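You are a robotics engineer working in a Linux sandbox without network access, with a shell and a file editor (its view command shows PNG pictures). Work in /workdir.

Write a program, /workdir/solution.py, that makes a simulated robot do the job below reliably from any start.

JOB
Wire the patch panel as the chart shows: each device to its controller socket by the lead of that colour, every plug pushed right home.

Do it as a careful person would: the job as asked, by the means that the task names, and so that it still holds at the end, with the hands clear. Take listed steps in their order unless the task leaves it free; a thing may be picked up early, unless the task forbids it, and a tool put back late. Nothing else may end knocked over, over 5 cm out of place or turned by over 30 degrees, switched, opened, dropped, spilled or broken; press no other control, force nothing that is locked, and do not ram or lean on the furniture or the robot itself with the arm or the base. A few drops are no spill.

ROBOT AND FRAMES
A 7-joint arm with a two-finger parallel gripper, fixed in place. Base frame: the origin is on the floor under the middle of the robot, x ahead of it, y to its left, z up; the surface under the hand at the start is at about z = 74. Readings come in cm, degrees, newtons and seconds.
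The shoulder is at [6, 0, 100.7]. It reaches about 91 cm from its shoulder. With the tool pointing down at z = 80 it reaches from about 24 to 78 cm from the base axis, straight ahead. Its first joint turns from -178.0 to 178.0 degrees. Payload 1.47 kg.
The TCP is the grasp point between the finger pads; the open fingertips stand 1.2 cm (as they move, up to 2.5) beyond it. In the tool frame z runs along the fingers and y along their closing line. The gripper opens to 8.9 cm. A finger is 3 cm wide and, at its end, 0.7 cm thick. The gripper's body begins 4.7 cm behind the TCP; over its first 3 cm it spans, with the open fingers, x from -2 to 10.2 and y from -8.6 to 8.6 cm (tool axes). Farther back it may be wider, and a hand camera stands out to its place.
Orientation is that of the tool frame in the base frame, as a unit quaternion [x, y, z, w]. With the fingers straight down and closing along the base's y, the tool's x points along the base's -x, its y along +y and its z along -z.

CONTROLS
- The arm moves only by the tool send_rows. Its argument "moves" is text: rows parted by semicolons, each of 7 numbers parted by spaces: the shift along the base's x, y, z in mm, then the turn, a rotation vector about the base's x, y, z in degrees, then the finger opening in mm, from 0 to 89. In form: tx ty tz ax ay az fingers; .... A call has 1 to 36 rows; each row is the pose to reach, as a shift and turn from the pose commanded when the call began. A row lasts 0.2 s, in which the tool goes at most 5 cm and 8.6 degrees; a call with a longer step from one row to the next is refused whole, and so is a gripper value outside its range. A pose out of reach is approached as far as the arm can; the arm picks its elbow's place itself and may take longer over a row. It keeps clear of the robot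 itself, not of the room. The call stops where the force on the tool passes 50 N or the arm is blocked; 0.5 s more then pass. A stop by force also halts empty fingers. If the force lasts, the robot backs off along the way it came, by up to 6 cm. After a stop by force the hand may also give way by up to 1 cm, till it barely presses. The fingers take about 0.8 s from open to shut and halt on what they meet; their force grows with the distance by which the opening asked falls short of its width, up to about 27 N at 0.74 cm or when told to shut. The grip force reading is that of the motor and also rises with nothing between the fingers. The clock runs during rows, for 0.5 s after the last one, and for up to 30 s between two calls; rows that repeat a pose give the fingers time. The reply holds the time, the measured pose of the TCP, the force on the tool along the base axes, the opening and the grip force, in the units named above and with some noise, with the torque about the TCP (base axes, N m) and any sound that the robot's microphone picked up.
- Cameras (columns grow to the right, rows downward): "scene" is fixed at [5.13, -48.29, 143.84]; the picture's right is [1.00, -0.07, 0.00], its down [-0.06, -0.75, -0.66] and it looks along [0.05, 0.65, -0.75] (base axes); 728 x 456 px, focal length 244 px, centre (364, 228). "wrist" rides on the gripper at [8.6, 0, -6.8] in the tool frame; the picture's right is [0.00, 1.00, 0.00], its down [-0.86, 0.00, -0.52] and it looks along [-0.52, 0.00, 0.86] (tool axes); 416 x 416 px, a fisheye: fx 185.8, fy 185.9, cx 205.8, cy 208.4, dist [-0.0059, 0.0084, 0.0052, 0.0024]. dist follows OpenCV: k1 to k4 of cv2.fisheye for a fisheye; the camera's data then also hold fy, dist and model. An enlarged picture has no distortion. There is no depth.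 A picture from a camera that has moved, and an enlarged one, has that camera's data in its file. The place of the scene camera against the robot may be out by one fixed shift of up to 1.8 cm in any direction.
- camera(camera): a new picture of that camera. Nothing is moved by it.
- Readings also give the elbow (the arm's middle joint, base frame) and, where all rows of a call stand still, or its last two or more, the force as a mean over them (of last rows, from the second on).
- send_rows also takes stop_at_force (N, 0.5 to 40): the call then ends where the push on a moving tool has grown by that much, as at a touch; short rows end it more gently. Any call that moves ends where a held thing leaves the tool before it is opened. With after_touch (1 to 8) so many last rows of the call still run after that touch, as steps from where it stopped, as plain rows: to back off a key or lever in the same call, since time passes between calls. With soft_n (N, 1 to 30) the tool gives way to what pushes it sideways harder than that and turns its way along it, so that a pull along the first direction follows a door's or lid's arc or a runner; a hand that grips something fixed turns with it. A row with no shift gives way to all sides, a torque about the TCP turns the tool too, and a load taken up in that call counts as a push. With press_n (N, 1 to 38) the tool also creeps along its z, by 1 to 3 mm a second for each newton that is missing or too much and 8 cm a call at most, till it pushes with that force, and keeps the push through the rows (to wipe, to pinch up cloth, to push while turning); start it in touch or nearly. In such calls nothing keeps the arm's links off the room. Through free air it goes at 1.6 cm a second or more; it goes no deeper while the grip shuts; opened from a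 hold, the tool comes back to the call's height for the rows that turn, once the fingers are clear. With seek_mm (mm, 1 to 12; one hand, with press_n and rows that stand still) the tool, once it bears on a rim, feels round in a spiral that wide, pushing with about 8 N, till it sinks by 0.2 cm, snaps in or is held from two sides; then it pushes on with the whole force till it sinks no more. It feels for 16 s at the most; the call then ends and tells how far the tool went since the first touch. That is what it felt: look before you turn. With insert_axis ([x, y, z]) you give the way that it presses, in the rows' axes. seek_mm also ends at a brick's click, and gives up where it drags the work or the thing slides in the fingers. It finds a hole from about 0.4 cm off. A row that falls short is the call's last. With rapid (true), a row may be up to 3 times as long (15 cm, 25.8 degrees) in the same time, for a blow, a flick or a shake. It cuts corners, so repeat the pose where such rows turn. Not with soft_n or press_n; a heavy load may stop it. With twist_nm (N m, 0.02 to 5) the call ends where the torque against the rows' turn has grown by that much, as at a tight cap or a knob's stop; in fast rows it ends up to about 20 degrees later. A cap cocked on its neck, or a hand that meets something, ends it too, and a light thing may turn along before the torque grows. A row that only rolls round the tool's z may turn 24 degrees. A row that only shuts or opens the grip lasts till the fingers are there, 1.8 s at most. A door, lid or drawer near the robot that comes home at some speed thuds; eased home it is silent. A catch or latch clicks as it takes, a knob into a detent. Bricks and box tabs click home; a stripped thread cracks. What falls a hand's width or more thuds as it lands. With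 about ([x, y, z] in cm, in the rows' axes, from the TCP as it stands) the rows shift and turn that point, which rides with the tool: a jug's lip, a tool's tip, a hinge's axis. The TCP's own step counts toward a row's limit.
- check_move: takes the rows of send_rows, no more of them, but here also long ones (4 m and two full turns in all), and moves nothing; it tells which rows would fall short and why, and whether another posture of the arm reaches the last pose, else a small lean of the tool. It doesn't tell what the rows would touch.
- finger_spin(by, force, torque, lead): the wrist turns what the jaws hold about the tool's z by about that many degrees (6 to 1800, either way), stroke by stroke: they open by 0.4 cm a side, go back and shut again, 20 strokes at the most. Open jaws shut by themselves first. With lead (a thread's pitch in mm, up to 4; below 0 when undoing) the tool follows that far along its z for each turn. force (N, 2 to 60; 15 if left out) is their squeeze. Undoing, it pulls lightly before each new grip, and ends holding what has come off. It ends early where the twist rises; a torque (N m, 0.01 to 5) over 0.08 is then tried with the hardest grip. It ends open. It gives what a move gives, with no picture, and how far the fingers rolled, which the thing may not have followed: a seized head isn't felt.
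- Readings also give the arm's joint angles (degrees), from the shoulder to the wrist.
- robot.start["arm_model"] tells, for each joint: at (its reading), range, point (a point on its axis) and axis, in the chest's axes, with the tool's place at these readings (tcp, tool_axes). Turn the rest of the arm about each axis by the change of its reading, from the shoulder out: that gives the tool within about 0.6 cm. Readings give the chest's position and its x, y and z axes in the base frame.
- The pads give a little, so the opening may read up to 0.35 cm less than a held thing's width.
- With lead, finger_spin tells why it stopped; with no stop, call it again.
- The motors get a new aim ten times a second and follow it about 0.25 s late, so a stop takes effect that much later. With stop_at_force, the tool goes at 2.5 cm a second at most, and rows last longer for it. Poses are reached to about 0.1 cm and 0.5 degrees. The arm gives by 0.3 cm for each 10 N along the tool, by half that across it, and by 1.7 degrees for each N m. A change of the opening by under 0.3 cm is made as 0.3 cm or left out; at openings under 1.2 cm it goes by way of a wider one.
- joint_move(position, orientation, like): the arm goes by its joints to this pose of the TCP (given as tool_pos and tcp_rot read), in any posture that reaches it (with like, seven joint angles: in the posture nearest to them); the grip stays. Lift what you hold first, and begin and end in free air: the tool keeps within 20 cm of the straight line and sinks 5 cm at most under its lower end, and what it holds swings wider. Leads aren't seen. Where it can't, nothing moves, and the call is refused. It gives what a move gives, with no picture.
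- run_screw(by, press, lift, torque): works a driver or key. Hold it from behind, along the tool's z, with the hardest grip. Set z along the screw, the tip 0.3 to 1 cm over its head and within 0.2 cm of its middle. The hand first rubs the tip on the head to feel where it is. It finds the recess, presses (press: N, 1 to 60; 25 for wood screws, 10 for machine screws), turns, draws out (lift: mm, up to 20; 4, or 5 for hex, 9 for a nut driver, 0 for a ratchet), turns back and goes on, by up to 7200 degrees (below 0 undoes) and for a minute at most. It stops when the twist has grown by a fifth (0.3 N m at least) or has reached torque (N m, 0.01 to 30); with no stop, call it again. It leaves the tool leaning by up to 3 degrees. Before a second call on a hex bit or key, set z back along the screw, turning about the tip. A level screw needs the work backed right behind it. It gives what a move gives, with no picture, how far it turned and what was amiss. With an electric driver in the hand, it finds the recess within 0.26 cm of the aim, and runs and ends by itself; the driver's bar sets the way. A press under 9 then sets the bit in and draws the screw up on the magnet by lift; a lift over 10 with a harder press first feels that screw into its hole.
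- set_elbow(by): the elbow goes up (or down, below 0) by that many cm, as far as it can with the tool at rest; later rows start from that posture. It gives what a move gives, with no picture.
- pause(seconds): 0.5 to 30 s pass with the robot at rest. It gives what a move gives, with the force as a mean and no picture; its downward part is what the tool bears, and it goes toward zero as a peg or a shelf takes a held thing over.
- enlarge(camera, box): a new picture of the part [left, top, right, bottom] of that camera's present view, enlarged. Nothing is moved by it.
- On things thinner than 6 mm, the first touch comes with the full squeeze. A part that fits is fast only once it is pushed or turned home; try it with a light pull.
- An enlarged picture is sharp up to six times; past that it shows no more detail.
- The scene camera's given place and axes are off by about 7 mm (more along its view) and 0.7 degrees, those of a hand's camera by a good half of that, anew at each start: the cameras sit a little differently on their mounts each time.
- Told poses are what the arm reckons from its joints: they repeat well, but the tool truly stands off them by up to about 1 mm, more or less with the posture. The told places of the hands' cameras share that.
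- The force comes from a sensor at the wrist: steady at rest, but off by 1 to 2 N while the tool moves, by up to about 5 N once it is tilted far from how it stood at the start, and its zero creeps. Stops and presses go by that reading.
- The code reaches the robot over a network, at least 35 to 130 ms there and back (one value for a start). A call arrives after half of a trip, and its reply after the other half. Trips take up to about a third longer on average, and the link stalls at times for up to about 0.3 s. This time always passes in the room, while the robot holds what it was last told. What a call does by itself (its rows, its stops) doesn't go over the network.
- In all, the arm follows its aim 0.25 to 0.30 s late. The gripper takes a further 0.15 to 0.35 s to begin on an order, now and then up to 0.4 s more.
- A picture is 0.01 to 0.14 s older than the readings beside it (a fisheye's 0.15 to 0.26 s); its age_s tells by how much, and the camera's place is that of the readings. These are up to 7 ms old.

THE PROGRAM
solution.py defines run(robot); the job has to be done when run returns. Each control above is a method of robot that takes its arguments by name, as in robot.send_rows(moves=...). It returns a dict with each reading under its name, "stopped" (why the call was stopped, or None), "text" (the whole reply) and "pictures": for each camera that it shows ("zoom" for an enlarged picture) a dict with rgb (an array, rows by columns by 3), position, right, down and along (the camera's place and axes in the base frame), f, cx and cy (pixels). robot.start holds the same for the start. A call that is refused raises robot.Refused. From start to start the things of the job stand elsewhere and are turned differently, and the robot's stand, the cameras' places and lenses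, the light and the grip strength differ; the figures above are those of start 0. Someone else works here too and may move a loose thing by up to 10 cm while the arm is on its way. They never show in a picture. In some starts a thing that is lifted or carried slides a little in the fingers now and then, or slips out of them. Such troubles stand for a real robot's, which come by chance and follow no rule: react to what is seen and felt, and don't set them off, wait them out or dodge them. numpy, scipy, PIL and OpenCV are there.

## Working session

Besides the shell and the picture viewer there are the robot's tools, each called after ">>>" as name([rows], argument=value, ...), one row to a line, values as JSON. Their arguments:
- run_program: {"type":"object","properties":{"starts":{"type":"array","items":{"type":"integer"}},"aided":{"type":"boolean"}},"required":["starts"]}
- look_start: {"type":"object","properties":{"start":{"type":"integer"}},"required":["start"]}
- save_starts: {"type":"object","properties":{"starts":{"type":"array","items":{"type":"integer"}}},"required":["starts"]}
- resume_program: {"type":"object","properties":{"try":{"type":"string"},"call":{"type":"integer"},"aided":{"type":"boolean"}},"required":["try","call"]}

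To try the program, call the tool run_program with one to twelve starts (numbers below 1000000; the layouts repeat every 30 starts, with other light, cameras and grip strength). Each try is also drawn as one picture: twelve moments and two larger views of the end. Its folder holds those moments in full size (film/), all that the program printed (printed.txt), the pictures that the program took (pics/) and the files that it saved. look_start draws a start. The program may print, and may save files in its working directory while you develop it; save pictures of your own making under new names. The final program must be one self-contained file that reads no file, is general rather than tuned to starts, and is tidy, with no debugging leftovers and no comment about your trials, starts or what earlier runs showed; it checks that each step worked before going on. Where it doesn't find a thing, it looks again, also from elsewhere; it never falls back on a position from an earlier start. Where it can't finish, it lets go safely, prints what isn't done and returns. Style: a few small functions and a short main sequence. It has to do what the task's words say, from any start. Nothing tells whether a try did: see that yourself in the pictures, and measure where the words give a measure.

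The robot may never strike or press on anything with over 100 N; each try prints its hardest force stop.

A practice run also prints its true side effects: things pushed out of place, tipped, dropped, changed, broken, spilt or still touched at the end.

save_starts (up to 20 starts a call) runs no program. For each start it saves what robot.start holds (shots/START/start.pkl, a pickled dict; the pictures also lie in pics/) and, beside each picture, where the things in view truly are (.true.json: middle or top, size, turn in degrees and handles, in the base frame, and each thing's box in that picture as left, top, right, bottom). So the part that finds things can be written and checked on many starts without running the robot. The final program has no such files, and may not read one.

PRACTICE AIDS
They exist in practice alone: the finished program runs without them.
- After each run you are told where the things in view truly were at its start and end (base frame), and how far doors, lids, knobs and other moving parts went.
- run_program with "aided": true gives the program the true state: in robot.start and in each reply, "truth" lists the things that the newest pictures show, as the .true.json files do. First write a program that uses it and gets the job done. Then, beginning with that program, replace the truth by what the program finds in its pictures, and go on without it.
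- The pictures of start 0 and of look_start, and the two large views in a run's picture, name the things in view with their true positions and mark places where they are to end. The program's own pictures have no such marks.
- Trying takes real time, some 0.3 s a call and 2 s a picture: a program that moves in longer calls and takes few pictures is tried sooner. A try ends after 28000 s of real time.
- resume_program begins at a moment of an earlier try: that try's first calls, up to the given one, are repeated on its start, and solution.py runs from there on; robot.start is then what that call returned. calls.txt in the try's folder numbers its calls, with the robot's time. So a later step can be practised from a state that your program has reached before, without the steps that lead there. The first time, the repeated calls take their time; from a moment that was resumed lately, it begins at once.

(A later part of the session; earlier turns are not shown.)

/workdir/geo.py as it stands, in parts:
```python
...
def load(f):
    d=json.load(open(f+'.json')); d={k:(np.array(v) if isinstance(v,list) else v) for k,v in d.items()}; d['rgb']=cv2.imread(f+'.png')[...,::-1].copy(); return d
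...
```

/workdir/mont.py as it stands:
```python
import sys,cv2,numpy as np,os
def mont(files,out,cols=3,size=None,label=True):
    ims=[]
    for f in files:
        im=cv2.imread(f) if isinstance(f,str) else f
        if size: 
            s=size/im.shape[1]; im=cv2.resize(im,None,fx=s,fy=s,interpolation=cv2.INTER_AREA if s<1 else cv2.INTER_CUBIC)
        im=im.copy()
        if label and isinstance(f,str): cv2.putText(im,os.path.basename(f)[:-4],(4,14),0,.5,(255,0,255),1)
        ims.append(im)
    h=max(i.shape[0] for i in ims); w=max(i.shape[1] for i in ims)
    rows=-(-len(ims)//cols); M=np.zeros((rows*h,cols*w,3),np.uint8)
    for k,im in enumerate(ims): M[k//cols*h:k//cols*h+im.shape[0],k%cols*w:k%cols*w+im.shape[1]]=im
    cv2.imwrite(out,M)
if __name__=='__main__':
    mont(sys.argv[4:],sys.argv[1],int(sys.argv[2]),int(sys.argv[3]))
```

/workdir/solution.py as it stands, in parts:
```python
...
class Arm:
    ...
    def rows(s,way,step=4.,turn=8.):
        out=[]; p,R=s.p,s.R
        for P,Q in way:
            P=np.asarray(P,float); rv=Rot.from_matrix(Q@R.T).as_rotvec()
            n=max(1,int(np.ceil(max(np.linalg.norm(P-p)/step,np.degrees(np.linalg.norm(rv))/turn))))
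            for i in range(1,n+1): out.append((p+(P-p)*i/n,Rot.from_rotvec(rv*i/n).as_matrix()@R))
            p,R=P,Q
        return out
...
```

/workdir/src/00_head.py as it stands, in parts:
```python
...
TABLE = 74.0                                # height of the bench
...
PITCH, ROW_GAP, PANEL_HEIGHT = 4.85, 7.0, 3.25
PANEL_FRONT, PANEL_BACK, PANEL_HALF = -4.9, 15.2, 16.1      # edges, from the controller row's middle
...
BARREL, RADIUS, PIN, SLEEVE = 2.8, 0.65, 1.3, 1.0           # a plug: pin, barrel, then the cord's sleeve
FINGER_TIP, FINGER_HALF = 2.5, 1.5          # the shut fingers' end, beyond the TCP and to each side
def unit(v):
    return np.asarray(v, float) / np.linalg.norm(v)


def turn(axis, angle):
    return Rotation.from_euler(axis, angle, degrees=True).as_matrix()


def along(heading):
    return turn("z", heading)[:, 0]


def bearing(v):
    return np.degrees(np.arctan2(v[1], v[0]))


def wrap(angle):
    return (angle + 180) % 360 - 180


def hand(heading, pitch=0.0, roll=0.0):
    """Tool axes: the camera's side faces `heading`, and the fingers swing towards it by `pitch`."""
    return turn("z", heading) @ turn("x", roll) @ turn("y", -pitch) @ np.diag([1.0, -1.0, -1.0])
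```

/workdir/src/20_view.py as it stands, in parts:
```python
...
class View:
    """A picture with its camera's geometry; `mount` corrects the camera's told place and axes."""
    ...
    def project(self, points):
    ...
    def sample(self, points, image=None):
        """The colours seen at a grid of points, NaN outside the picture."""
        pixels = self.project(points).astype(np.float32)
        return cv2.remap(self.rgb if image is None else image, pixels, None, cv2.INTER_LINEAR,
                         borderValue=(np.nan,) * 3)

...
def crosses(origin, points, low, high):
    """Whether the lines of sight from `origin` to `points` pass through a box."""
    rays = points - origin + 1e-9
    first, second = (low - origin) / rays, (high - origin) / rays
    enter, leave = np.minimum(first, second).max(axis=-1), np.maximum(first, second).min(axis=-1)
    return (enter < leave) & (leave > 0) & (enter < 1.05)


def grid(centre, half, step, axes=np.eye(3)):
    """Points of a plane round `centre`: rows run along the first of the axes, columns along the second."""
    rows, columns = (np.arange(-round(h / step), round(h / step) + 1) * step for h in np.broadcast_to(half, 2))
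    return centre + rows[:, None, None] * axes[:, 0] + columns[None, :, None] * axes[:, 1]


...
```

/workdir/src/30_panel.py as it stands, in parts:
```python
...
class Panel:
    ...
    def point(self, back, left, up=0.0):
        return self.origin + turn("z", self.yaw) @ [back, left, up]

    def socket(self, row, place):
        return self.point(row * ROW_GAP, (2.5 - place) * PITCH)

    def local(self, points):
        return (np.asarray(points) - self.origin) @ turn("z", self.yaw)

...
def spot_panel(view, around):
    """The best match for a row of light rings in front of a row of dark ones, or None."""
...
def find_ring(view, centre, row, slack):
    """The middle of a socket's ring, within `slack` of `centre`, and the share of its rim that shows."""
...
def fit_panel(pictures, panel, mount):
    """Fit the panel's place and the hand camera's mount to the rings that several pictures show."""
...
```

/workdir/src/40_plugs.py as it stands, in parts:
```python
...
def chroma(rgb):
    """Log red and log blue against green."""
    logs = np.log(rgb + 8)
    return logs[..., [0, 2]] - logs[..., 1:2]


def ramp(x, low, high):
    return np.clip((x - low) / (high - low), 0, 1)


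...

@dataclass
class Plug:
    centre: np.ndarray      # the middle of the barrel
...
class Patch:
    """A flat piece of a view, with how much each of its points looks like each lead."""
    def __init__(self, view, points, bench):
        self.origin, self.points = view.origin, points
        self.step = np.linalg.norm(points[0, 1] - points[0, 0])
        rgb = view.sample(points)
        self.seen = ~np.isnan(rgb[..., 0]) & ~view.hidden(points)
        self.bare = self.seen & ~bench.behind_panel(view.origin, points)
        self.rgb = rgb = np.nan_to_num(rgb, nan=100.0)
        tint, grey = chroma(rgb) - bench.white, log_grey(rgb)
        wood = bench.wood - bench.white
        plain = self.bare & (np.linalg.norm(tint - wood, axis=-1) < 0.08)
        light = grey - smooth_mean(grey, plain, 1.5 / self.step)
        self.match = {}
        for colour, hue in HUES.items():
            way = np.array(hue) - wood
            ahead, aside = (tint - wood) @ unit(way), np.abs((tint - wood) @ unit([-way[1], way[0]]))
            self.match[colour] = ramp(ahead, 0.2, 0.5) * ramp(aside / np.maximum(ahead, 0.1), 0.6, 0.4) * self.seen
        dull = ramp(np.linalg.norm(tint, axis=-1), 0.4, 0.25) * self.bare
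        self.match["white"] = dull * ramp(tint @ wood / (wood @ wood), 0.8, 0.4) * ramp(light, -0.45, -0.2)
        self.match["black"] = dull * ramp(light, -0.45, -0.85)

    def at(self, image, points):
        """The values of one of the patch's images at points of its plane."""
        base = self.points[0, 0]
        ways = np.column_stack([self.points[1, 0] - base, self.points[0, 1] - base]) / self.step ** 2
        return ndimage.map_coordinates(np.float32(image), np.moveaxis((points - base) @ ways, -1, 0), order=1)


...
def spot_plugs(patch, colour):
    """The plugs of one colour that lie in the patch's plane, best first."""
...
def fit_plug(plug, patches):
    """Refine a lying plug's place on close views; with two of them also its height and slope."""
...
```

View /workdir/v/m.jpg

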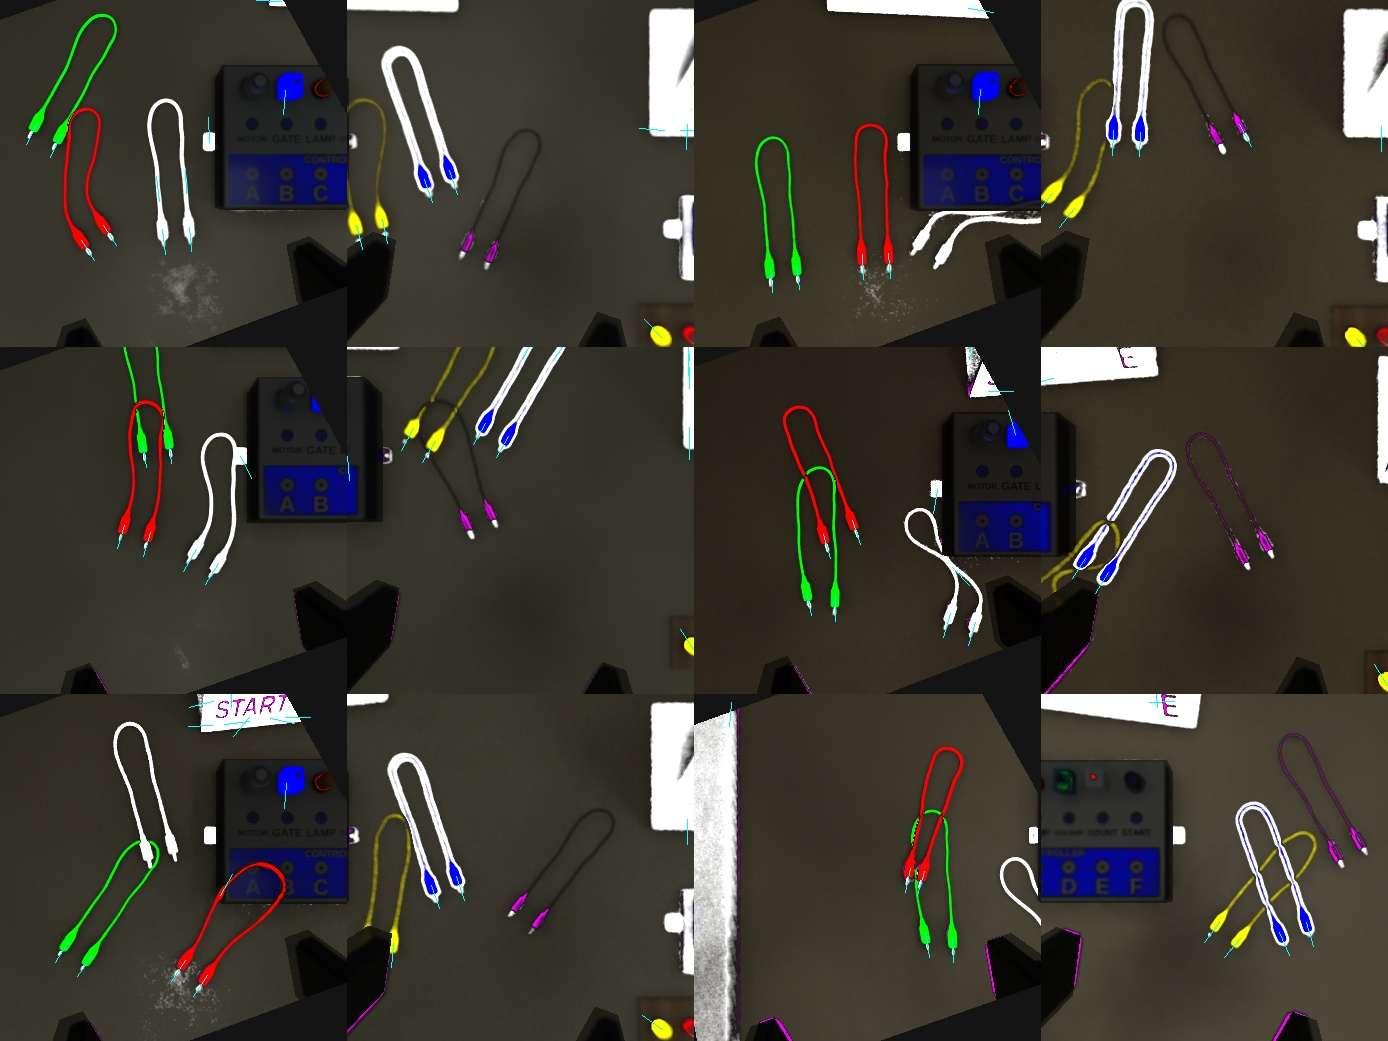

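```bash
cd /workdir; cat > src/10_arm.py <<'EOF'
# ---------------------------------------------------------------- the arm

class Stuck(Exception):
    """A step of the job did not work."""


class Arm:
    """The robot's moves in absolute poses, and a model of its joints to choose postures with."""

    def __init__(self, robot):
        self.robot = robot
        self.note(robot.start)
        self.opening = min(self.width, 8.9)
        model, chest = robot.start["arm_model"], np.array(robot.start["chest axes"]).T
        self.home = np.radians(model["at"]), self.place, self.axes
        self.limits = np.radians(model["range"]).T
        self.pivots = np.array(model["point"]) @ chest.T + robot.start["chest position"]
        self.hinges = np.array([unit(chest @ axis) for axis in model["axis"]])

    def note(self, reply):
        self.reply, self.width = reply, reply["gripper_width"]
        self.place = np.array(reply["tool_pos"], float)
        self.axes = Rotation.from_quat(reply["tcp_rot"]).as_matrix()
        log('   .', reply['clock'], self.place, reply['force'], self.width, np.round(reply['joint angles']), (reply['stopped'] or '')[:90], [(k,v) for k,v in reply.items() if 'sound' in k or 'hear' in k], level=2)  #DBG
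        return reply

    def forward(self, joints):
        """The tool's place and axes, and each joint's pivot and hinge."""
        rotation, shift, pivots, hinges = np.eye(3), np.zeros(3), [], []
        steps = Rotation.from_rotvec(self.hinges * (joints - self.home[0])[:, None]).as_matrix()
        for step, pivot, hinge in zip(steps, self.pivots, self.hinges):
            pivots.append(rotation @ pivot + shift)
            hinges.append(rotation @ hinge)
            shift, rotation = shift + rotation @ (pivot - step @ pivot), rotation @ step
        return rotation @ self.home[1] + shift, rotation @ self.home[2], np.array(pivots), np.array(hinges)

    def posture(self, place, axes):
        """Joint angles for a pose, with the elbow up and no joint near its end, or None."""
        low, high = self.limits
        facing = bearing(place - self.pivots[0])
        roll = wrap(facing - bearing(np.cross(UP, axes[:, 1])))
        joints = np.clip(np.radians([facing, 15, 0, 100, 0, 65, roll]), low + 0.2, high - 0.2)
        for count in range(70):
            tcp, tool, pivots, hinges = self.forward(joints)
            error = np.r_[(place - tcp) / 30, Rotation.from_matrix(axes @ tool.T).as_rotvec()]
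            jacobian = np.vstack([np.cross(hinges, tcp - pivots).T / 30, hinges.T])
            inverse = jacobian.T @ np.linalg.inv(jacobian @ jacobian.T + 1e-3 * np.eye(6))
            wish = np.maximum(low + 0.4 - joints, 0) - np.maximum(joints - high + 0.4, 0)
            wish[2] -= 0.4 * joints[2]
            change = inverse @ error + (wish - inverse @ jacobian @ wish) * (count < 40)
            joints = np.clip(joints + change / max(1, np.abs(change).max() / 0.4), low + 0.15, high - 0.15)
            if np.abs(change).max() < 3e-4:
                break
        good = np.linalg.norm(error) < 3e-3 and abs(joints[2]) < 0.6 and joints[3] > 0.55
        return np.degrees(joints) if good else None

    def follow(self, poses, step=4.0, swing=8.0, rest=0, **options):
        """Go through (place, axes) poses in straight lines; returns why the robot stopped, or None."""
        rows, (place, axes) = [], (self.place, self.axes)
        for goal, goal_axes in poses:
            twist = Rotation.from_matrix(goal_axes @ axes.T).as_rotvec()
            count = int(max(np.linalg.norm(goal - place) / step, np.degrees(np.linalg.norm(twist)) / swing)) + 1
            for share in np.arange(1, count + 1) / count:
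                rows.append((place + (goal - place) * share, Rotation.from_rotvec(twist * share).as_matrix() @ axes))
            place, axes = goal, goal_axes
        rows += rows[-1:] * rest
        for first in range(0, len(rows), 20):
            moves = [[*10 * (place - self.place), *Rotation.from_matrix(axes @ self.axes.T).as_rotvec(degrees=True),
                      10 * self.opening] for place, axes in rows[first:first + 20]]
            text = "; ".join(" ".join(f"{value:.2f}" for value in move) for move in moves)
            if self.note(self.robot.send_rows(moves=text, **options))["stopped"]:
                return self.reply["stopped"]
        return None

    def go(self, place, axes=None, **options):
        return self.follow([(np.asarray(place, float), self.axes if axes is None else axes)], **options)

    def grip(self, opening):
        if abs(opening - self.opening) > 0.05:
            self.opening = opening
            self.go(self.place, rest=2)

    def rise(self, height):
        if self.place[2] < height - 0.5:
            self.go([*self.place[:2], height])

    def fly(self, place, axes):
        """Take the empty hand to a pose by way of a safe height, in the posture chosen for it."""
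        above = np.array([*place[:2], max(place[2], CRUISE)])
        joints = self.posture(above, axes)
        if joints is None:
            raise Stuck("a place is out of reach")
        self.rise(CRUISE)
        self.note(self.robot.joint_move(position=above.tolist(), like=joints.tolist(),
                                        orientation=Rotation.from_matrix(axes).as_quat().tolist()))
        self.go(place, axes, rest=1)


EOF
python3 - <<'EOF'
s=open('src/00_head.py').read()
s=s.replace('''UP = np''','''CRUISE = 94.0                               # the empty hand travels this high, over plugs and cords
UP = np''')
s+='''import pickle, time, os  #DBG
np.set_printoptions(precision=2, suppress=True, linewidth=200)  #DBG
LOG = []  #DBG
def log(*a, level=1):  #DBG
    LOG.append(' '.join(str(np.round(x, 2)) if isinstance(x, (float, np.floating)) else str(x) for x in a))  #DBG
    if os.environ.get('ECHO'): print(LOG[-1])  #DBG
    else: open('log.txt', 'a').write(LOG[-1] + '\\n')  #DBG
'''
open('src/00_head.py','w').write(s)
s=open('src/40_plugs.py').read()
s=s.replace('''        self.match["white"] = dull * ramp(tint @ wood / (wood @ wood), 0.8, 0.4) * ramp(light, -0.45, -0.2)
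        self.match["black"] = dull * ramp(light, -0.45, -0.85)
''','''        halo = ndimage.maximum_filter(self.match["blue"], round(0.6 / self.step))
        self.match["white"] = dull * ramp(tint @ wood / (wood @ wood), 0.7, 0.3) * ramp(light, -0.35, -0.1) * (1 - halo)
        self.match["black"] = dull * ramp(light, -0.45, -0.85)
        self.match["blue"] *= np.where(self.bare, 1, ramp(tint[..., 1], 0.45, 0.6))
        self.match = {colour: narrow(match, self.step) for colour, match in self.match.items()}
''')
s=s.replace('''@dataclass
class Plug''','''def narrow(match, step):
    """Drop what is too broad to be a lead."""
    disc = lambda size: cv2.getStructuringElement(cv2.MORPH_ELLIPSE, (round(size / step) | 1,) * 2)
    solid = cv2.morphologyEx(np.uint8(match > 0.3), cv2.MORPH_OPEN, disc(3.4))
    return np.float32(match * (1 - cv2.dilate(solid, disc(2.0))))


@dataclass
class Plug''')
s=s.replace("[:10]:","[:16]:")
open('src/40_plugs.py','w').write(s)
EOF
cat > src/50_bench.py <<'EOF'
# ---------------------------------------------------------------- looking at the bench

class Bench:
    """The arm, its hand camera, and what has been learned about the bench."""

    def __init__(self, robot):
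        self.robot, self.arm = robot, Arm(robot)
        self.lens = robot.start["pictures"]["wrist"]
        lens = View(self.lens)
        self.eye = (lens.origin - self.arm.place) @ self.arm.axes, self.arm.axes.T @ lens.axes
        self.mount = np.zeros(6)
        self.panel = self.white = self.wood = None
        self.wired = {}         # socket: colour of the plug in it
        self.last_seen = {}     # colour: where a loose plug of it lay
        self.count = 0  #DBG

    def look(self, centre, radius, tag=''):
        """An enlarged picture of the ball round `centre`."""
        arm = self.arm
        origin, axes = arm.place + arm.axes @ self.eye[0], arm.axes @ self.eye[1]
        lens = View({**self.lens, "position": origin, **dict(zip(("right", "down", "along"), axes.T))})
        half = lens.focal[0] * np.arctan(radius / np.linalg.norm(centre - origin))
        middle = np.clip(lens.project(centre), 45 + half, len(lens.rgb) - 45 - half)
        box = [int(value) for value in (*(middle - half), *(middle + half))]
        reply = self.robot.enlarge(camera="wrist", box=box)  #DBG
        picture = reply["pictures"]["zoom"]  #DBG
        self.count += 1; log('  pic', self.count, tag, box)  #DBG
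        pickle.dump(dict(tag=tag, pic=picture, tool=(arm.place, arm.axes, arm.width), mount=self.mount, centre=centre, radius=radius, panel=self.panel and (self.panel.origin, self.panel.yaw), white=self.white, wood=self.wood, wired=self.wired, truth=reply.get('truth'), clock=arm.reply['clock']), open(f'v{self.count:03d}_{tag}.pkl', 'wb'))  #DBG
        #REL picture = self.robot.enlarge(camera="wrist", box=box)["pictures"]["zoom"]
        return View(picture, self.mount, (arm.place, arm.axes, arm.width))

    def hover(self, point, height, heading=None):
        """Put the camera about `height` over a point, as near straight above it as the arm reaches."""
        heading = bearing(point) if heading is None else heading
        for pitch, back in ((15, 0), (25, 6), (35, 12), (45, 20), (55, 30)):
            axes = hand(heading, pitch)
            place = point + UP * height - axes @ self.eye[0] - unit([*point[:2], 0]) * back
            if self.arm.posture(place, axes) is not None and self.arm.posture([*place[:2], CRUISE], axes) is not None:
                return self.arm.fly(place, axes)
        raise Stuck("there is no view of a place")

    def behind_panel(self, origin, points):
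        """Which points are seen against the panel or the tabs that hold it down."""
        origin, points = self.panel.local(origin), self.panel.local(points)
        middle = (PANEL_FRONT + PANEL_BACK) / 2
        boxes = [((PANEL_FRONT - 0.1, -PANEL_HALF - 0.1, -PANEL_HEIGHT), (PANEL_BACK, PANEL_HALF + 0.1, 0.1)),
                 ((middle - 1.4, -PANEL_HALF - 2.2, -PANEL_HEIGHT), (middle + 1.4, PANEL_HALF + 2.2, 0.7 - PANEL_HEIGHT))]
        return np.any([crosses(origin, points, *box) for box in boxes], axis=0)

    def patch(self, centre, radius, step, tag=''):
        return Patch(self.look(centre, radius, tag), grid(centre, radius * 1.15, step), self)

    def survey_panel(self):
        """Find the panel, and use its sockets to calibrate the hand camera and its colours."""
        for side in (0, 20, -20):
            around = np.array([52.0, side, TABLE])
            self.hover(around, 36)
            panel = spot_panel(self.look(around, 30, 'find'), around)
            if panel is None:
                continue
            middle, pictures = panel.point(ROW_GAP / 2, 0), []
            for heading, pitch, back, left, up in ((0, 20, -10, 0, 22), (-75, 15, -6, 8, 18), (75, 15, -6, -8, 18),
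                                                   (0, 65, -14, 0, 13), (-130, -15, -8, -6, 14)):
                self.arm.fly(panel.point(back, left, up), hand(panel.yaw + heading, pitch))
                pictures.append(self.look(middle, 15, 'cal').picture)
            fit = fit_panel(pictures, panel, self.mount)
            if fit is not None:
                self.panel, self.mount = fit
                view, axes = View(pictures[0], self.mount), turn("z", self.panel.yaw)
                strip = lambda *at: np.nanmedian(view.sample(grid(self.panel.point(*at), (0.6, 14), 0.2, axes)), (0, 1))
                self.white, self.wood = chroma(strip(ROW_GAP + 2, 0)), chroma(strip(PANEL_FRONT - 3, 0, -PANEL_HEIGHT))
                log('colours', self.white, self.wood)  #DBG
                return
        raise Stuck("the panel was not found")


EOF
cat > exp.py <<'EOF'
TILT=62
def find(b,colour,around,radius=20):
    around=np.array([*around[:2],TABLE+RADIUS]); b.hover(around,32)
    P=spot_plugs(b.patch(around,radius,.15,'wide'),colour); log('found',P); return P
def close(b,p,r=4,tag='close'):
    pa=b.patch(p.centre,r,.06,tag); c=min(spot_plugs(pa,p.colour),key=lambda q:np.linalg.norm(q.centre-p.centre)); return c,pa
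def transfer(b,p,via,goal,heading):
    a=b.arm; h0=bearing(p.axis); d=wrap(heading-h0)
    h=min((h0+k*180 for k in range(-3,4)),key=lambda h:max(abs(h-bearing(p.centre)),abs(h+d-bearing(goal))))
    a.grip(2.6); R=hand(h)
    a.fly(p.centre+UP*13-along(h)*5,R); p,p1=close(b,p,6)
    a.go(p.centre+UP*6,rest=1); p,p2=close(b,p); p=fit_plug(p,[p1,p2]); log('fit',p)
    h+=wrap(bearing(p.axis)-h0); d=wrap(heading-bearing(p.axis))
    a.go(p.centre+UP*3,hand(h)); a.go(p.centre+UP*1.5,step=.3,stop_at_force=3); log('touch',a.place); z=a.place[2]+.15
    a.go([*a.place[:2],z]); a.grip(0); log('width',a.width)
    pts=[a.place+UP*9]+[np.array([*v,z+9]) for v in via]+[np.array([*goal[:2],z+9])]
    a.follow([(q,hand(h+d*i/(len(pts)-1))) for i,q in enumerate(pts)],step=3)
    a.go([*goal[:2],z+.1]); a.grip(2.6); a.go(a.place+UP*10,rest=1)
    return close(b,Plug(np.array([*goal[:2],TABLE+RADIUS]),along(heading),p.colour),6,'placed')[0]
def take(b,p):
    a=b.arm; a.grip(2.6)
    def pose(p):
        R=hand(bearing(p.axis),TILT); corner=p.centre+p.axis*(BARREL/2-1.8); corner[2]=TABLE
        return corner-R@[-FINGER_HALF,0,FINGER_TIP],R
    q,R=pose(p); a.fly(q+UP*3,R); p,pa=close(b,p,3.5,'pre'); p=fit_plug(p,[pa]); log('fit',p); q,R=pose(p)
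    a.go(q+UP,R); a.go(q-UP*.5,step=.3,stop_at_force=3); log('touch',a.place,q); a.go(a.place+UP*.1); 
    off=(p.centre-a.place)@a.axes; off[1]=0; ax=a.axes.T@along(bearing(a.axes[:,2]))
    a.grip(0); log('width',a.width,off,ax); b.look(a.place+a.axes@off,3.2,'held0')
    h=bearing(p.axis); a.follow([(a.place+UP*6,R),(a.place+UP*14,hand(h,TILT-90))],rest=1); b.look(a.place+a.axes@off,3.2,'held1')
    return off+ax*(BARREL/2+PIN)
def insert(b,tip,s,h,probe):
    a=b.arm; R=hand(h,TILT-90); S=b.panel.socket(*s); at=lambda up:S+UP*up-R@tip
    a.go(at(11),R,rest=1); v=b.look(S,4,'above'); log('ring',find_ring(v,S,s[0],.4),S)
    a.go(at(1),R,rest=1); a.go(at(1),R,rest=1); v=b.look(S+UP*1.5,3.2,'near'); log('ring',find_ring(v,S,s[0],.4),S)
    a.go(at(-PIN-.3),step=.2,stop_at_force=4); log('stop at tip z',(a.place+a.axes@tip-S),a.reply['text']); b.look(S+UP*1.5,3.2,'touch')
    if probe:
        for i in range(25):
            text='0 0 -1 0 0 0 0; 0 0 -1 0 0 0 0; 0 0 -1 0 0 0 0'
            r=a.note(b.robot.send_rows(moves=text)); log('push',a.place+a.axes@tip-S,r['mean force'],r['text'].split('chest axes')[1][70:])
            if r['force'][2]>32: break
    else:
        r=a.note(b.robot.send_rows(moves='0 0 0 0 0 0 0; 0 0 0 0 0 0 0',press_n=25,seek_mm=4,insert_axis=[0,0,-1])); log('seek',a.place+a.axes@tip-S,r['text'])
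    b.look(S+UP*1.5,3.2,'home')
    a.go(a.place+UP*.5); a.grip(2.4); a.go(a.place-a.axes[:,2]*4,rest=1); b.look(S+UP*1.5,3.2,'free'); a.rise(CRUISE)
def run(robot):
    b=Bench(robot); b.survey_panel(); a=b.arm
    for n,(colour,dev,con,y) in enumerate([('red',0,1,28),('black',1,2,-38),('yellow',2,0,-28)]):
        P=find(b,colour,[50,y]); p=min(P[:2],key=lambda p:p.centre[0]); S=b.panel.socket(0,con); sg=np.sign(y)
        goal=S+[-16,0,0]
        p=transfer(b,p,[(31,sg*36),(30,S[1]-sg*18)],goal,-85)
        insert(b,take(b,p),(0,con),-140,n==0)
        P=find(b,colour,S+[-14,0,0],24); p=P[0]
        p=transfer(b,p,[],goal,-85)
        insert(b,take(b,p),(1,dev),-105,False)
        b.hover(b.panel.point(0,0),30); b.look(b.panel.point(0,0),20,'over')
        robot.enlarge(camera='scene',box=[300,130,560,330])
EOF
cat src/*.py exp.py > solution.py
```

```text
(no output)
```

>>> run_program(starts=[1,5], aided=true)

```text
start 1: the program crashed; ended at 17 s after 12 calls; force stops 0; side effects: none; picture: runs/006_start1/film.png
truly, at the start (base frame, cm): patch lead middle [71.7, 32.0, 74.2]; plug middle [61.0, 36.8, 74.6], turned -104.0 degrees; plug middle [60.0, 32.9, 74.6], turned -104.0 degrees; patch lead middle [50.8, 16.6, 74.6]; plug middle [41.7, 23.5, 74.6], turned -120.0 degrees; plug middle [39.8, 20.0, 74.6], turned -120.0 degrees; patch lead middle [60.0, 22.2, 74.2]; plug middle [49.3, 17.3, 74.6], turned -55.0 degrees; plug middle [51.6, 14.0, 74.6], turned -55.0 degrees; patch lead middle [56.1, -30.1, 74.2]; plug middle [46.6, -24.1, 74.6], turned -120.0 degrees; plug middle [44.6, -27.6, 74.6], turned -120.0 degrees; patch lead middle [74.8, -37.3, 74.2]; plug middle [63.5, -34.6, 74.6], turned -94.0 degrees; plug middle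 [63.2, -38.6, 74.6], turned -94.0 degrees; patch lead middle [60.9, -40.7, 74.2]
truly, at the end (base frame, cm): patch lead middle [71.7, 32.0, 74.2]; plug middle [61.0, 36.8, 74.6], turned -104.0 degrees; plug middle [60.0, 32.9, 74.6], turned -104.0 degrees; patch lead middle [50.8, 16.6, 74.6]; plug middle [41.7, 23.5, 74.6], turned -120.0 degrees; plug middle [39.8, 20.0, 74.6], turned -120.0 degrees; patch lead middle [60.0, 22.2, 74.2]; plug middle [49.3, 17.3, 74.6], turned -55.0 degrees; plug middle [51.6, 14.0, 74.6], turned -55.0 degrees; patch lead middle [56.1, -30.1, 74.2]; plug middle [46.6, -24.1, 74.6], turned -120.0 degrees; plug middle [44.6, -27.6, 74.6], turned -120.0 degrees; patch lead middle [74.8, -37.3, 74.2]; plug middle [63.5, -34.6, 74.6], turned -94.0 degrees; plug middle [63.2, -38.6, 74.6], turned -94.0 degrees; patch lead middle [60.9, -40.7, 74.2]
Traceback (most recent call last):
  File "solution.py", line 577, in run
    b=Bench(robot); b.survey_panel(); a=b.arm
                    ~~~~~~~~~~~~~~^^
  File "solution.py", line 519, in survey_panel
    self.arm.fly(panel.point(back, left, up), hand(panel.yaw + heading, pitch))
    ~~~~~~~~~~~~^^^^^^^^^^^^^^^^^^^^^^^^^^^^^^^^^^^^^^^^^^^^^^^^^^^^^^^^^^^^^^^
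  File "solution.py", line 149, in fly
    raise Stuck("a place is out of reach")
<run_path>.Stuck: a place is out of reach

start 5: the program crashed; ended at 18 s after 12 calls; force stops 0; side effects: none; picture: runs/006_start5/film.png
truly, at the start (base frame, cm): patch lead middle [58.2, 29.6, 74.2]; plug middle [46.9, 32.1, 74.6], turned -92.0 degrees; plug middle [46.7, 28.1, 74.6], turned -92.0 degrees; patch lead middle [48.2, 16.9, 74.3]; plug middle [36.9, 16.1, 74.6], turned -81.0 degrees; plug middle [37.5, 12.1, 74.6], turned -81.0 degrees; patch lead middle [60.0, 21.1, 74.2]; plug middle [49.2, 16.8, 74.6], turned -58.0 degrees; plug middle [51.3, 13.3, 74.6], turned -58.0 degrees; patch lead middle [49.7, -28.9, 74.2]; plug middle [38.7, -24.8, 74.6], turned -78.0 degrees; plug middle [40.3, -27.5, 74.6], turned -87.0 degrees; patch lead middle [54.5, -42.7, 74.2]; plug middle [43.7, -38.2, 74.6], turned -103.0 degrees; plug middle [42.8, -42.1, 74.6], turned -103.0 degrees; patch lead middle [69.7, -48.0, 74.2]
truly, at the end (base frame, cm): patch lead middle [58.2, 29.6, 74.2]; plug middle [46.9, 32.1, 74.6], turned -92.0 degrees; plug middle [46.7, 28.1, 74.6], turned -92.0 degrees; patch lead middle [48.2, 16.9, 74.3]; plug middle [36.9, 16.1, 74.6], turned -81.0 degrees; plug middle [37.5, 12.1, 74.6], turned -81.0 degrees; patch lead middle [60.0, 21.1, 74.2]; plug middle [49.2, 16.8, 74.6], turned -58.0 degrees; plug middle [51.3, 13.3, 74.6], turned -58.0 degrees; patch lead middle [49.7, -28.9, 74.2]; plug middle [38.7, -24.8, 74.6], turned -78.0 degrees; plug middle [40.3, -27.5, 74.6], turned -87.0 degrees; patch lead middle [54.5, -42.7, 74.2]; plug middle [43.7, -38.2, 74.6], turned -103.0 degrees; plug middle [42.8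, -42.1, 74.6], turned -103.0 degrees; patch lead middle [69.7, -48.0, 74.2]
Traceback (most recent call last):
  File "solution.py", line 577, in run
    b=Bench(robot); b.survey_panel(); a=b.arm
                    ~~~~~~~~~~~~~~^^
  File "solution.py", line 519, in survey_panel
    self.arm.fly(panel.point(back, left, up), hand(panel.yaw + heading, pitch))
    ~~~~~~~~~~~~^^^^^^^^^^^^^^^^^^^^^^^^^^^^^^^^^^^^^^^^^^^^^^^^^^^^^^^^^^^^^^^
  File "solution.py", line 149, in fly
    raise Stuck("a place is out of reach")
<run_path>.Stuck: a place is out of reach
```

```bash
cd /workdir; cat > t_ik.py <<'EOF'
import os; os.environ['ECHO']=''
for f in ['00_head','10_arm']: exec(open(f'src/{f}.py').read())
log=lambda *a,**k:None
class R: start=pickle.load(open('shots/1/start.pkl','rb'))
a=Arm(R)
def show(h,t,z,xs,ys):
    print('h',h,'t',t,'z',z)
    for x in xs:
        print('%3d'%x,' '.join((lambda q:'   ----------   ' if q is None else '%3d %4d %3d %4d'%tuple(q[[3,4,5,6]]))(a.posture(np.array([x,y,z],float),hand(h,t))) +'|' for y in ys))
if __name__=='__main__':
    ys=(24,12,0,-12,-24)
    show(0,65,90,(38,44,50,56),ys); show(-85,62,77,(28,33,38,43),ys); show(-85,62,94,(28,33,43),ys);show(-60,62,77,(33,38,43),ys)
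    show(-85,-28,90,(28,33,43),ys); show(-140,-28,81,(51,57,64),ys); show(-160,-28,81,(51,57,64),ys); show(-105,-28,81,(58,64),ys); show(0,0,85,(26,30),ys)
EOF
python3 t_ik.py
```

```text
h 0 t 65 z 90
 38 161 -102  51  143|    ----------   |    ----------   |    ----------   | 161  102  51 -143|
 44 153 -112  46  145|    ----------   |    ----------   |    ----------   | 153  112  46 -145|
 50 144 -120  41  147|    ----------   | 168    0 -66    0|    ----------   | 144  120  41 -147|
 56 134 -125  37  147| 143 -149  31  160| 157    0 -60    0| 143  149  31 -160| 134  125  37 -147|
h -85 t 62 z 77
 28 112  -20  87  161| 136  -29  75  165|    ----------   |    ----------   |    ----------   |
 33 107  -25  88  159| 130  -34  76  162|    ----------   |    ----------   |    ----------   |
 38 100  -30  89  156| 124  -39  77  159| 140  -54  69  163| 149  -76  63  165| 149  -99  59  165|
 43  92  -35  92  154| 116  -43  79  156| 131  -57  70  159| 140  -75  64  161| 140  -95  59  161|
h -85 t 62 z 94
 28 110  -25 108  157| 135  -30 101  155| 154  -40  95  148| 170  -57  86  134|    ----------   |
 33 105  -29 108  153| 129  -35  99  151| 148  -45  91  145| 161  -61  79  135| 164  -82  57  128|
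 43  91  -37 107  144| 116  -43  96  144| 133  -52  86  141| 143  -65  74  135| 145  -80  59  131|
h -60 t 62 z 77
 33 122  -43  77  158| 144  -54  68  165|    ----------   |    ----------   |    ----------   |
 38 118  -48  77  156| 139  -59  68  162|    ----------   |    ----------   |    ----------   |
 43 112  -53  77  153| 133  -64  68  159| 147  -83  62  164|    ----------   |    ----------   |
h -85 t -28 z 90
 28 164   38  40   93| 168   33  61   72| 162   25  72   48| 149   18  74   32| 131   13  77   22|
 33 155   39  41   86| 160   34  56   69| 155   27  66   50| 142   20  71   36| 125   15  76   27|
 43 137   39  44   79| 141   35  53   66| 137   29  62   53| 127   24  70   42| 109   18  77   34|
h -140 t -28 z 81
 51 135   64   2  111| 142   72  10   88| 143   65  19   77| 136   55  29   71| 123   45  39   67|
 57 126   49   6  120| 131   61  13   96| 132   59  21   84| 125   51  30   77| 112   43  40   73|
 64 113   37  12  128| 118   49  16  106| 117   50  24   93| 111   46  32   85|  97   39  43   81|
h -160 t -28 z 81
 51 137  -57   0 -121| 143   70  -4  112| 144   78   6   89| 141   67  16   82| 130   55  26   79|
 57 129  -29   0 -148| 136   45  -1  133| 134   65   8  100| 130   59  17   91| 119   50  26   87|
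 64 115  -28   7 -154| 123   30   4  144| 122   49  10  114| 117   49  19  102| 106   44  28   97|
h -105 t -28 z 81
 58 116   48  30   84| 120   46  36   73| 118   41  44   64| 109   35  53   58|  92   29  63   54|
 64 102   42  35   89| 106   42  41   77| 104   38  48   69|  94   33  56   63|  75   28  68   60|
h 0 t 0 z 85
 26 157    0  41   50| 171    0  49   31|    ----------   | 171    0  49  -30| 157    0  41  -50|
 30 152    0  41   45| 165    0  44   26| 170    0  48    0| 165    0  44  -26| 152    0  41  -44|
```

```bash
cd /workdir; sed -i 's/low + 0.15, high - 0.15/low + 0.1, high - 0.1/' src/10_arm.py
sed -i 's/(0, 65, -14, 0, 13), (-130, -15, -8, -6, 14))/(-80, 60, 0, 16, 15), (-120, -15, -4, -8, 15))/' src/50_bench.py
sed -i 's/goal=S+\[-16,0,0\]/goal=S+[-14,3,0]/; s/(31,sg\*36),(30,S\[1\]-sg\*18)/(32,sg*36),(32,S[1]-sg*18)/' exp.py
cat src/*.py exp.py > solution.py
```

```text
(no output)
```

>>> run_program(starts=[1,5], aided=true)

```text
start 1: the program crashed; ended at 142 s after 106 calls; force stops 0; side effects: none; picture: runs/007_start1/film.png
truly, at the start (base frame, cm): patch lead middle [71.7, 32.0, 74.2]; plug middle [61.0, 36.8, 74.6], turned -104.0 degrees; plug middle [60.0, 32.9, 74.6], turned -104.0 degrees; patch lead middle [50.8, 16.6, 74.6]; plug middle [41.7, 23.5, 74.6], turned -120.0 degrees; plug middle [39.8, 20.0, 74.6], turned -120.0 degrees; patch lead middle [60.0, 22.2, 74.2]; plug middle [49.3, 17.3, 74.6], turned -55.0 degrees; plug middle [51.6, 14.0, 74.6], turned -55.0 degrees; patch lead middle [56.1, -30.1, 74.2]; plug middle [46.6, -24.1, 74.6], turned -120.0 degrees; plug middle [44.6, -27.6, 74.6], turned -120.0 degrees; patch lead middle [74.8, -37.3, 74.2]; plug middle [63.5, -34.6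, 74.6], turned -94.0 degrees; plug middle [63.2, -38.6, 74.6], turned -94.0 degrees; patch lead middle [60.9, -40.7, 74.2]
truly, at the end (base frame, cm): patch lead middle [71.7, 32.0, 74.2]; patch lead middle [61.7, 8.9, 78.5]; plug middle [49.1, 11.9, 74.6], turned -97.0 degrees; plug middle [56.9, 2.3, 79.2], turned 160.0 degrees; patch lead middle [60.0, 22.1, 74.2]; plug middle [49.3, 17.2, 74.7], turned -57.0 degrees; plug middle [51.7, 14.0, 74.6], turned -55.0 degrees; patch lead middle [56.1, -30.1, 74.2]; plug middle [46.6, -24.1, 74.6], turned -120.0 degrees; plug middle [44.6, -27.6, 74.6], turned -120.0 degrees; patch lead middle [74.8, -37.3, 74.2]; plug middle [63.5, -34.6, 74.6], turned -94.0 degrees; plug middle [63.2, -38.6, 74.6], turned -94.0 degrees; patch lead middle [60.9, -40.7, 74.2]; plug middle [49.2, -40.8, 74.6], turned -54.0 degrees; plug middle [51.5, -44.1, 74.6], turned -54.0 degrees
fit [12, 12, 12, 12, 12] 0.47 [56.91 -4.88 77.39 -0.41 -0.16 -0.18 -0.42  0.22 -0.01  0.49]
Traceback (most recent call last):
  File "solution.py", line 584, in run
    p=transfer(b,p,[],goal,-85)
  File "solution.py", line 550, in transfer
    return close(b,Plug(np.array([*goal[:2],TABLE+RADIUS]),along(heading),p.colour),6,'placed')[0]
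           ~~~~~^^^^^^^^^^^^^^^^^^^^^^^^^^^^^^^^^^^^^^^^^^^^^^^^^^^^^^^^^^^^^^^^^^^^^^^^^^^^^^^
  File "solution.py", line 537, in close
    pa=b.patch(p.centre,r,.06,tag); c=min(spot_plugs(pa,p.colour),key=lambda q:np.linalg.norm(q.centre-p.centre)); return c,pa
                                      ~~~^^^^^^^^^^^^^^^^^^^^^^^^^^^^^^^^^^^^^^^^^^^^^^^^^^^^^^^^^^^^^^^^^^^^^^^^
ValueError: min() iterable argument is empty

start 5: the program crashed; ended at 217 s after 150 calls; force stops 0; side effects: none; picture: runs/007_start5/film.png
truly, at the start (base frame, cm): patch lead middle [58.2, 29.6, 74.2]; plug middle [46.9, 32.1, 74.6], turned -92.0 degrees; plug middle [46.7, 28.1, 74.6], turned -92.0 degrees; patch lead middle [48.2, 16.9, 74.3]; plug middle [36.9, 16.1, 74.6], turned -81.0 degrees; plug middle [37.5, 12.1, 74.6], turned -81.0 degrees; patch lead middle [60.0, 21.1, 74.2]; plug middle [49.2, 16.8, 74.6], turned -58.0 degrees; plug middle [51.3, 13.3, 74.6], turned -58.0 degrees; patch lead middle [49.7, -28.9, 74.2]; plug middle [38.7, -24.8, 74.6], turned -78.0 degrees; plug middle [40.3, -27.5, 74.6], turned -87.0 degrees; patch lead middle [54.5, -42.7, 74.2]; plug middle [43.7, -38.2, 74.6], turned -103.0 degrees; plug middle [42.8, -42.1, 74.6], turned -103.0 degrees; patch lead middle [69.7, -48.0, 74.2]
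truly, at the end (base frame, cm): patch lead middle [49.7, -28.9, 74.2]; plug middle [38.7, -24.8, 74.6], turned -78.0 degrees; plug middle [40.3, -27.5, 74.6], turned -87.0 degrees; patch lead middle [54.5, -42.7, 74.2]; plug middle [43.7, -38.2, 74.6], turned -103.0 degrees; plug middle [42.8, -42.1, 74.6], turned -103.0 degrees; patch lead middle [69.7, -48.0, 74.2]; plug middle [58.2, -47.7, 74.6], turned -84.0 degrees; plug middle [58.4, -50.7, 74.6], turned -85.0 degrees; large ball middle [45.2, -82.0, 76.3], turned -90.0 degrees; sample box middle [43.5, -82.0, 75.9], turned -90.0 degrees; wiring chart middle [80.7, -15.4, 87.3], turned -93.0 degrees; sample box middle [43.5, -90.0, 75.9], turned -90.0 degrees; ball rest middle [28.0, -81.0, 74.4], turned 0.0 degrees; leaflet middle [67.4, -94.0, 87.3], turned -90.0 degrees
fit [12, 12, 12, 12, 12] 0.31 [ 51.91 -10.06  77.42  -0.01  -0.36   0.2    0.06  -0.15  -0.13   0.19]
Traceback (most recent call last):
  File "solution.py", line 581, in run
    p=transfer(b,p,[(32,sg*36),(32,S[1]-sg*18)],goal,-85)
  File "solution.py", line 548, in transfer
    a.follow([(q,hand(h+d*i/(len(pts)-1))) for i,q in enumerate(pts)],step=3)
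    ~~~~~~~~^^^^^^^^^^^^^^^^^^^^^^^^^^^^^^^^^^^^^^^^^^^^^^^^^^^^^^^^^^^^^^^^^
  File "solution.py", line 128, in follow
    if self.note(self.robot.send_rows(moves=text, **options))["stopped"]:
                 ~~~~~~~~~~~~~~~~~~~~^^^^^^^^^^^^^^^^^^^^^^^
Refused: row 1 steps farther than a row can; nothing moved
```

```bash
cd /workdir; cat > show.py <<'EOF'
import sys,glob,pickle,os,re,cv2,numpy as np
from mont import mont
# show.py run cols size spec...   spec: a-b | n | tag
d=glob.glob('runs/'+sys.argv[1])[0]; F=sorted(glob.glob(d+'/v*_*.pkl')); ims=[]
for s in sys.argv[4:]:
    for f in F:
        n=int(os.path.basename(f)[1:4]); tag=os.path.basename(f)[5:-4]; m=re.fullmatch(r'(\d+)(?:-(\d+))?',s)
        if (m and int(m[1])<=n<=int(m[2] or m[1])) or s==tag:
            im=pickle.load(open(f,'rb'))['pic']['rgb'][...,::-1].copy(); cv2.putText(im,f'{n} {tag}',(4,20),0,.7,(255,0,255),2); ims.append(im)
mont(ims,'v/m.jpg',int(sys.argv[2]),int(sys.argv[3]))
EOF
grep -v '^   \.' runs/007_start1/log.txt | grep -v -E '^(tcp_rot|joint|elbow|chest|gripper|ft_)' | cut -c1-220 | sed -n 7,75p; python3 show.py 007_start1 5 300 7-26
```

```text
colours [ 0.06 -0.07] [ 0.14 -0.23]
  pic 7 wide [100, 51, 308, 259]
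found [Plug(centre=array([41.85, 23.7 , 74.65]), axis=array([-0.87,  0.5 ,  0.  ]), colour='red', score=np.float32(0.99653214)), Plug(centre=array([40.1 , 20.05, 74.65]), axis=array([-0.87,  0.5 ,  0.  ]), colour='red', 
  pic 8 close [149, 87, 257, 194]
  pic 9 close [156, 169, 250, 263]
fit Plug(centre=array([40.1 , 20.02, 74.87]), axis=array([-0.86,  0.5 , -0.06]), colour='red', score=np.float64(0.9854484617465874))
touch [40.09 20.07 76.51]
width 1.29
  pic 10 placed [152, 132, 257, 237]
  pic 11 pre [164, 222, 243, 302]
fit Plug(centre=array([41.24,  5.15, 74.65]), axis=array([-0.39, -0.92, -0.  ]), colour='red', score=np.float64(0.9757277990984894))
touch [41.96  6.9  76.48] [41.98  6.91 76.5 ]
width 1.29 [-0.84  0.    2.58] [0.47 0.   0.88]
  pic 12 held0 [160, 209, 247, 296]
  pic 13 held1 [160, 209, 247, 296]
  pic 14 above [170, 98, 238, 166]
ring (array([56.83,  2.34, 77.39]), np.float64(1.0)) [56.96  2.4  77.39]
  pic 15 near [163, 183, 245, 266]
ring (array([56.95,  2.27, 77.39]), np.float64(1.0)) [56.96  2.4  77.39]
stop at tip z [ 0.03 -0.04  0.22] clock: 82.8
tool_pos: [55.49, 1.11, 82.19]
force: [-0.7, 0.1, 0.2]
stopped in row 7: the force on the tool changed by as much as was asked; the commanded pose now lies on the row's line, as far along as the tool got
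  pic 16 touch [162, 192, 246, 277]
push [-0.01 -0.03  0.2 ] [-0.49, -0.21, 2.02] 
push [-0.01 -0.03  0.2 ] [-1.73, 0.13, 4.55] 
push [ 0.   -0.02  0.2 ] [-2.51, 0.2, 6.42] 
push [ 0.02 -0.02  0.19] [-3.08, 0.32, 8.2] 
push [0.08 0.02 0.19] [-3.07, 0.64, 9.63] 
push [0.09 0.02 0.18] [-2.38, 0.77, 10.77] 
push [0.09 0.04 0.15] [-2.64, 0.72, 12.28] 
push [-0.01 -0.07 -0.49] [-0.29, -0.13, 5.3] 
push [-0.02 -0.06 -0.49] [0.01, -0.26, 3.59] 
push [-0.01 -0.05 -0.54] [-0.29, -0.42, 4.61] 
push [-0.01 -0.05 -0.54] [-3.21, 0.15, 8.33] 
push [-0.01 -0.06 -0.55] [-2.85, -0.19, 9.78] 
push [-0.01 -0.05 -0.55] [-2.72, -0.24, 9.71] 
push [ 0.   -0.06 -0.54] [-3.52, -0.25, 11.67] 
push [ 0.   -0.05 -0.55] [-4.42, -0.24, 13.51] 
push [ 0.03 -0.04 -0.56] [-5.06, -0.17, 15.2] 
push [ 0.06 -0.02 -0.57] [-6.25, -0.17, 17.2] 
push [ 0.11 -0.03 -0.56] [-6.75, -0.03, 18.71] 
push [ 0.14 -0.01 -0.59] [-7.55, 0.02, 20.37] 
push [ 0.17  0.01 -0.66] [-8.18, 0.03, 21.34] 
push [ 0.16  0.02 -0.67] [-6.42, 0.26, 21.55] 
push [ 0.2   0.02 -0.79] [-7.87, 1.02, 22.25] 
push [ 0.2   0.02 -0.8 ] [-7.53, 0.38, 23.61] 
push [ 0.22  0.03 -0.83] [-7.83, 0.4, 24.63] 
push [ 0.21  0.04 -0.83] [-8.33, 0.34, 25.4] 
  pic 17 home [161, 203, 249, 291]
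  pic 18 free [167, 193, 239, 265]
  pic 19 wide [85, 45, 324, 283]
found [Plug(centre=array([49.51, 12.  , 74.65]), axis=array([-0.98,  0.17,  0.  ]), colour='red', score=np.float32(0.9919672)), Plug(centre=array([59.71,  2.05, 74.65]), axis=array([-1.,  0.,  0.]), colour='red', score=n
  pic 20 close [149, 85, 257, 193]
  pic 21 close [156, 170, 250, 264]
fit Plug(centre=array([49.52, 12.08, 74.84]), axis=array([-0.99,  0.12, -0.12]), colour='red', score=np.float64(0.9775353473221692))
touch [49.47 12.09 77.79]
width 0.0
  pic 22 placed [154, 132, 254, 231]
```

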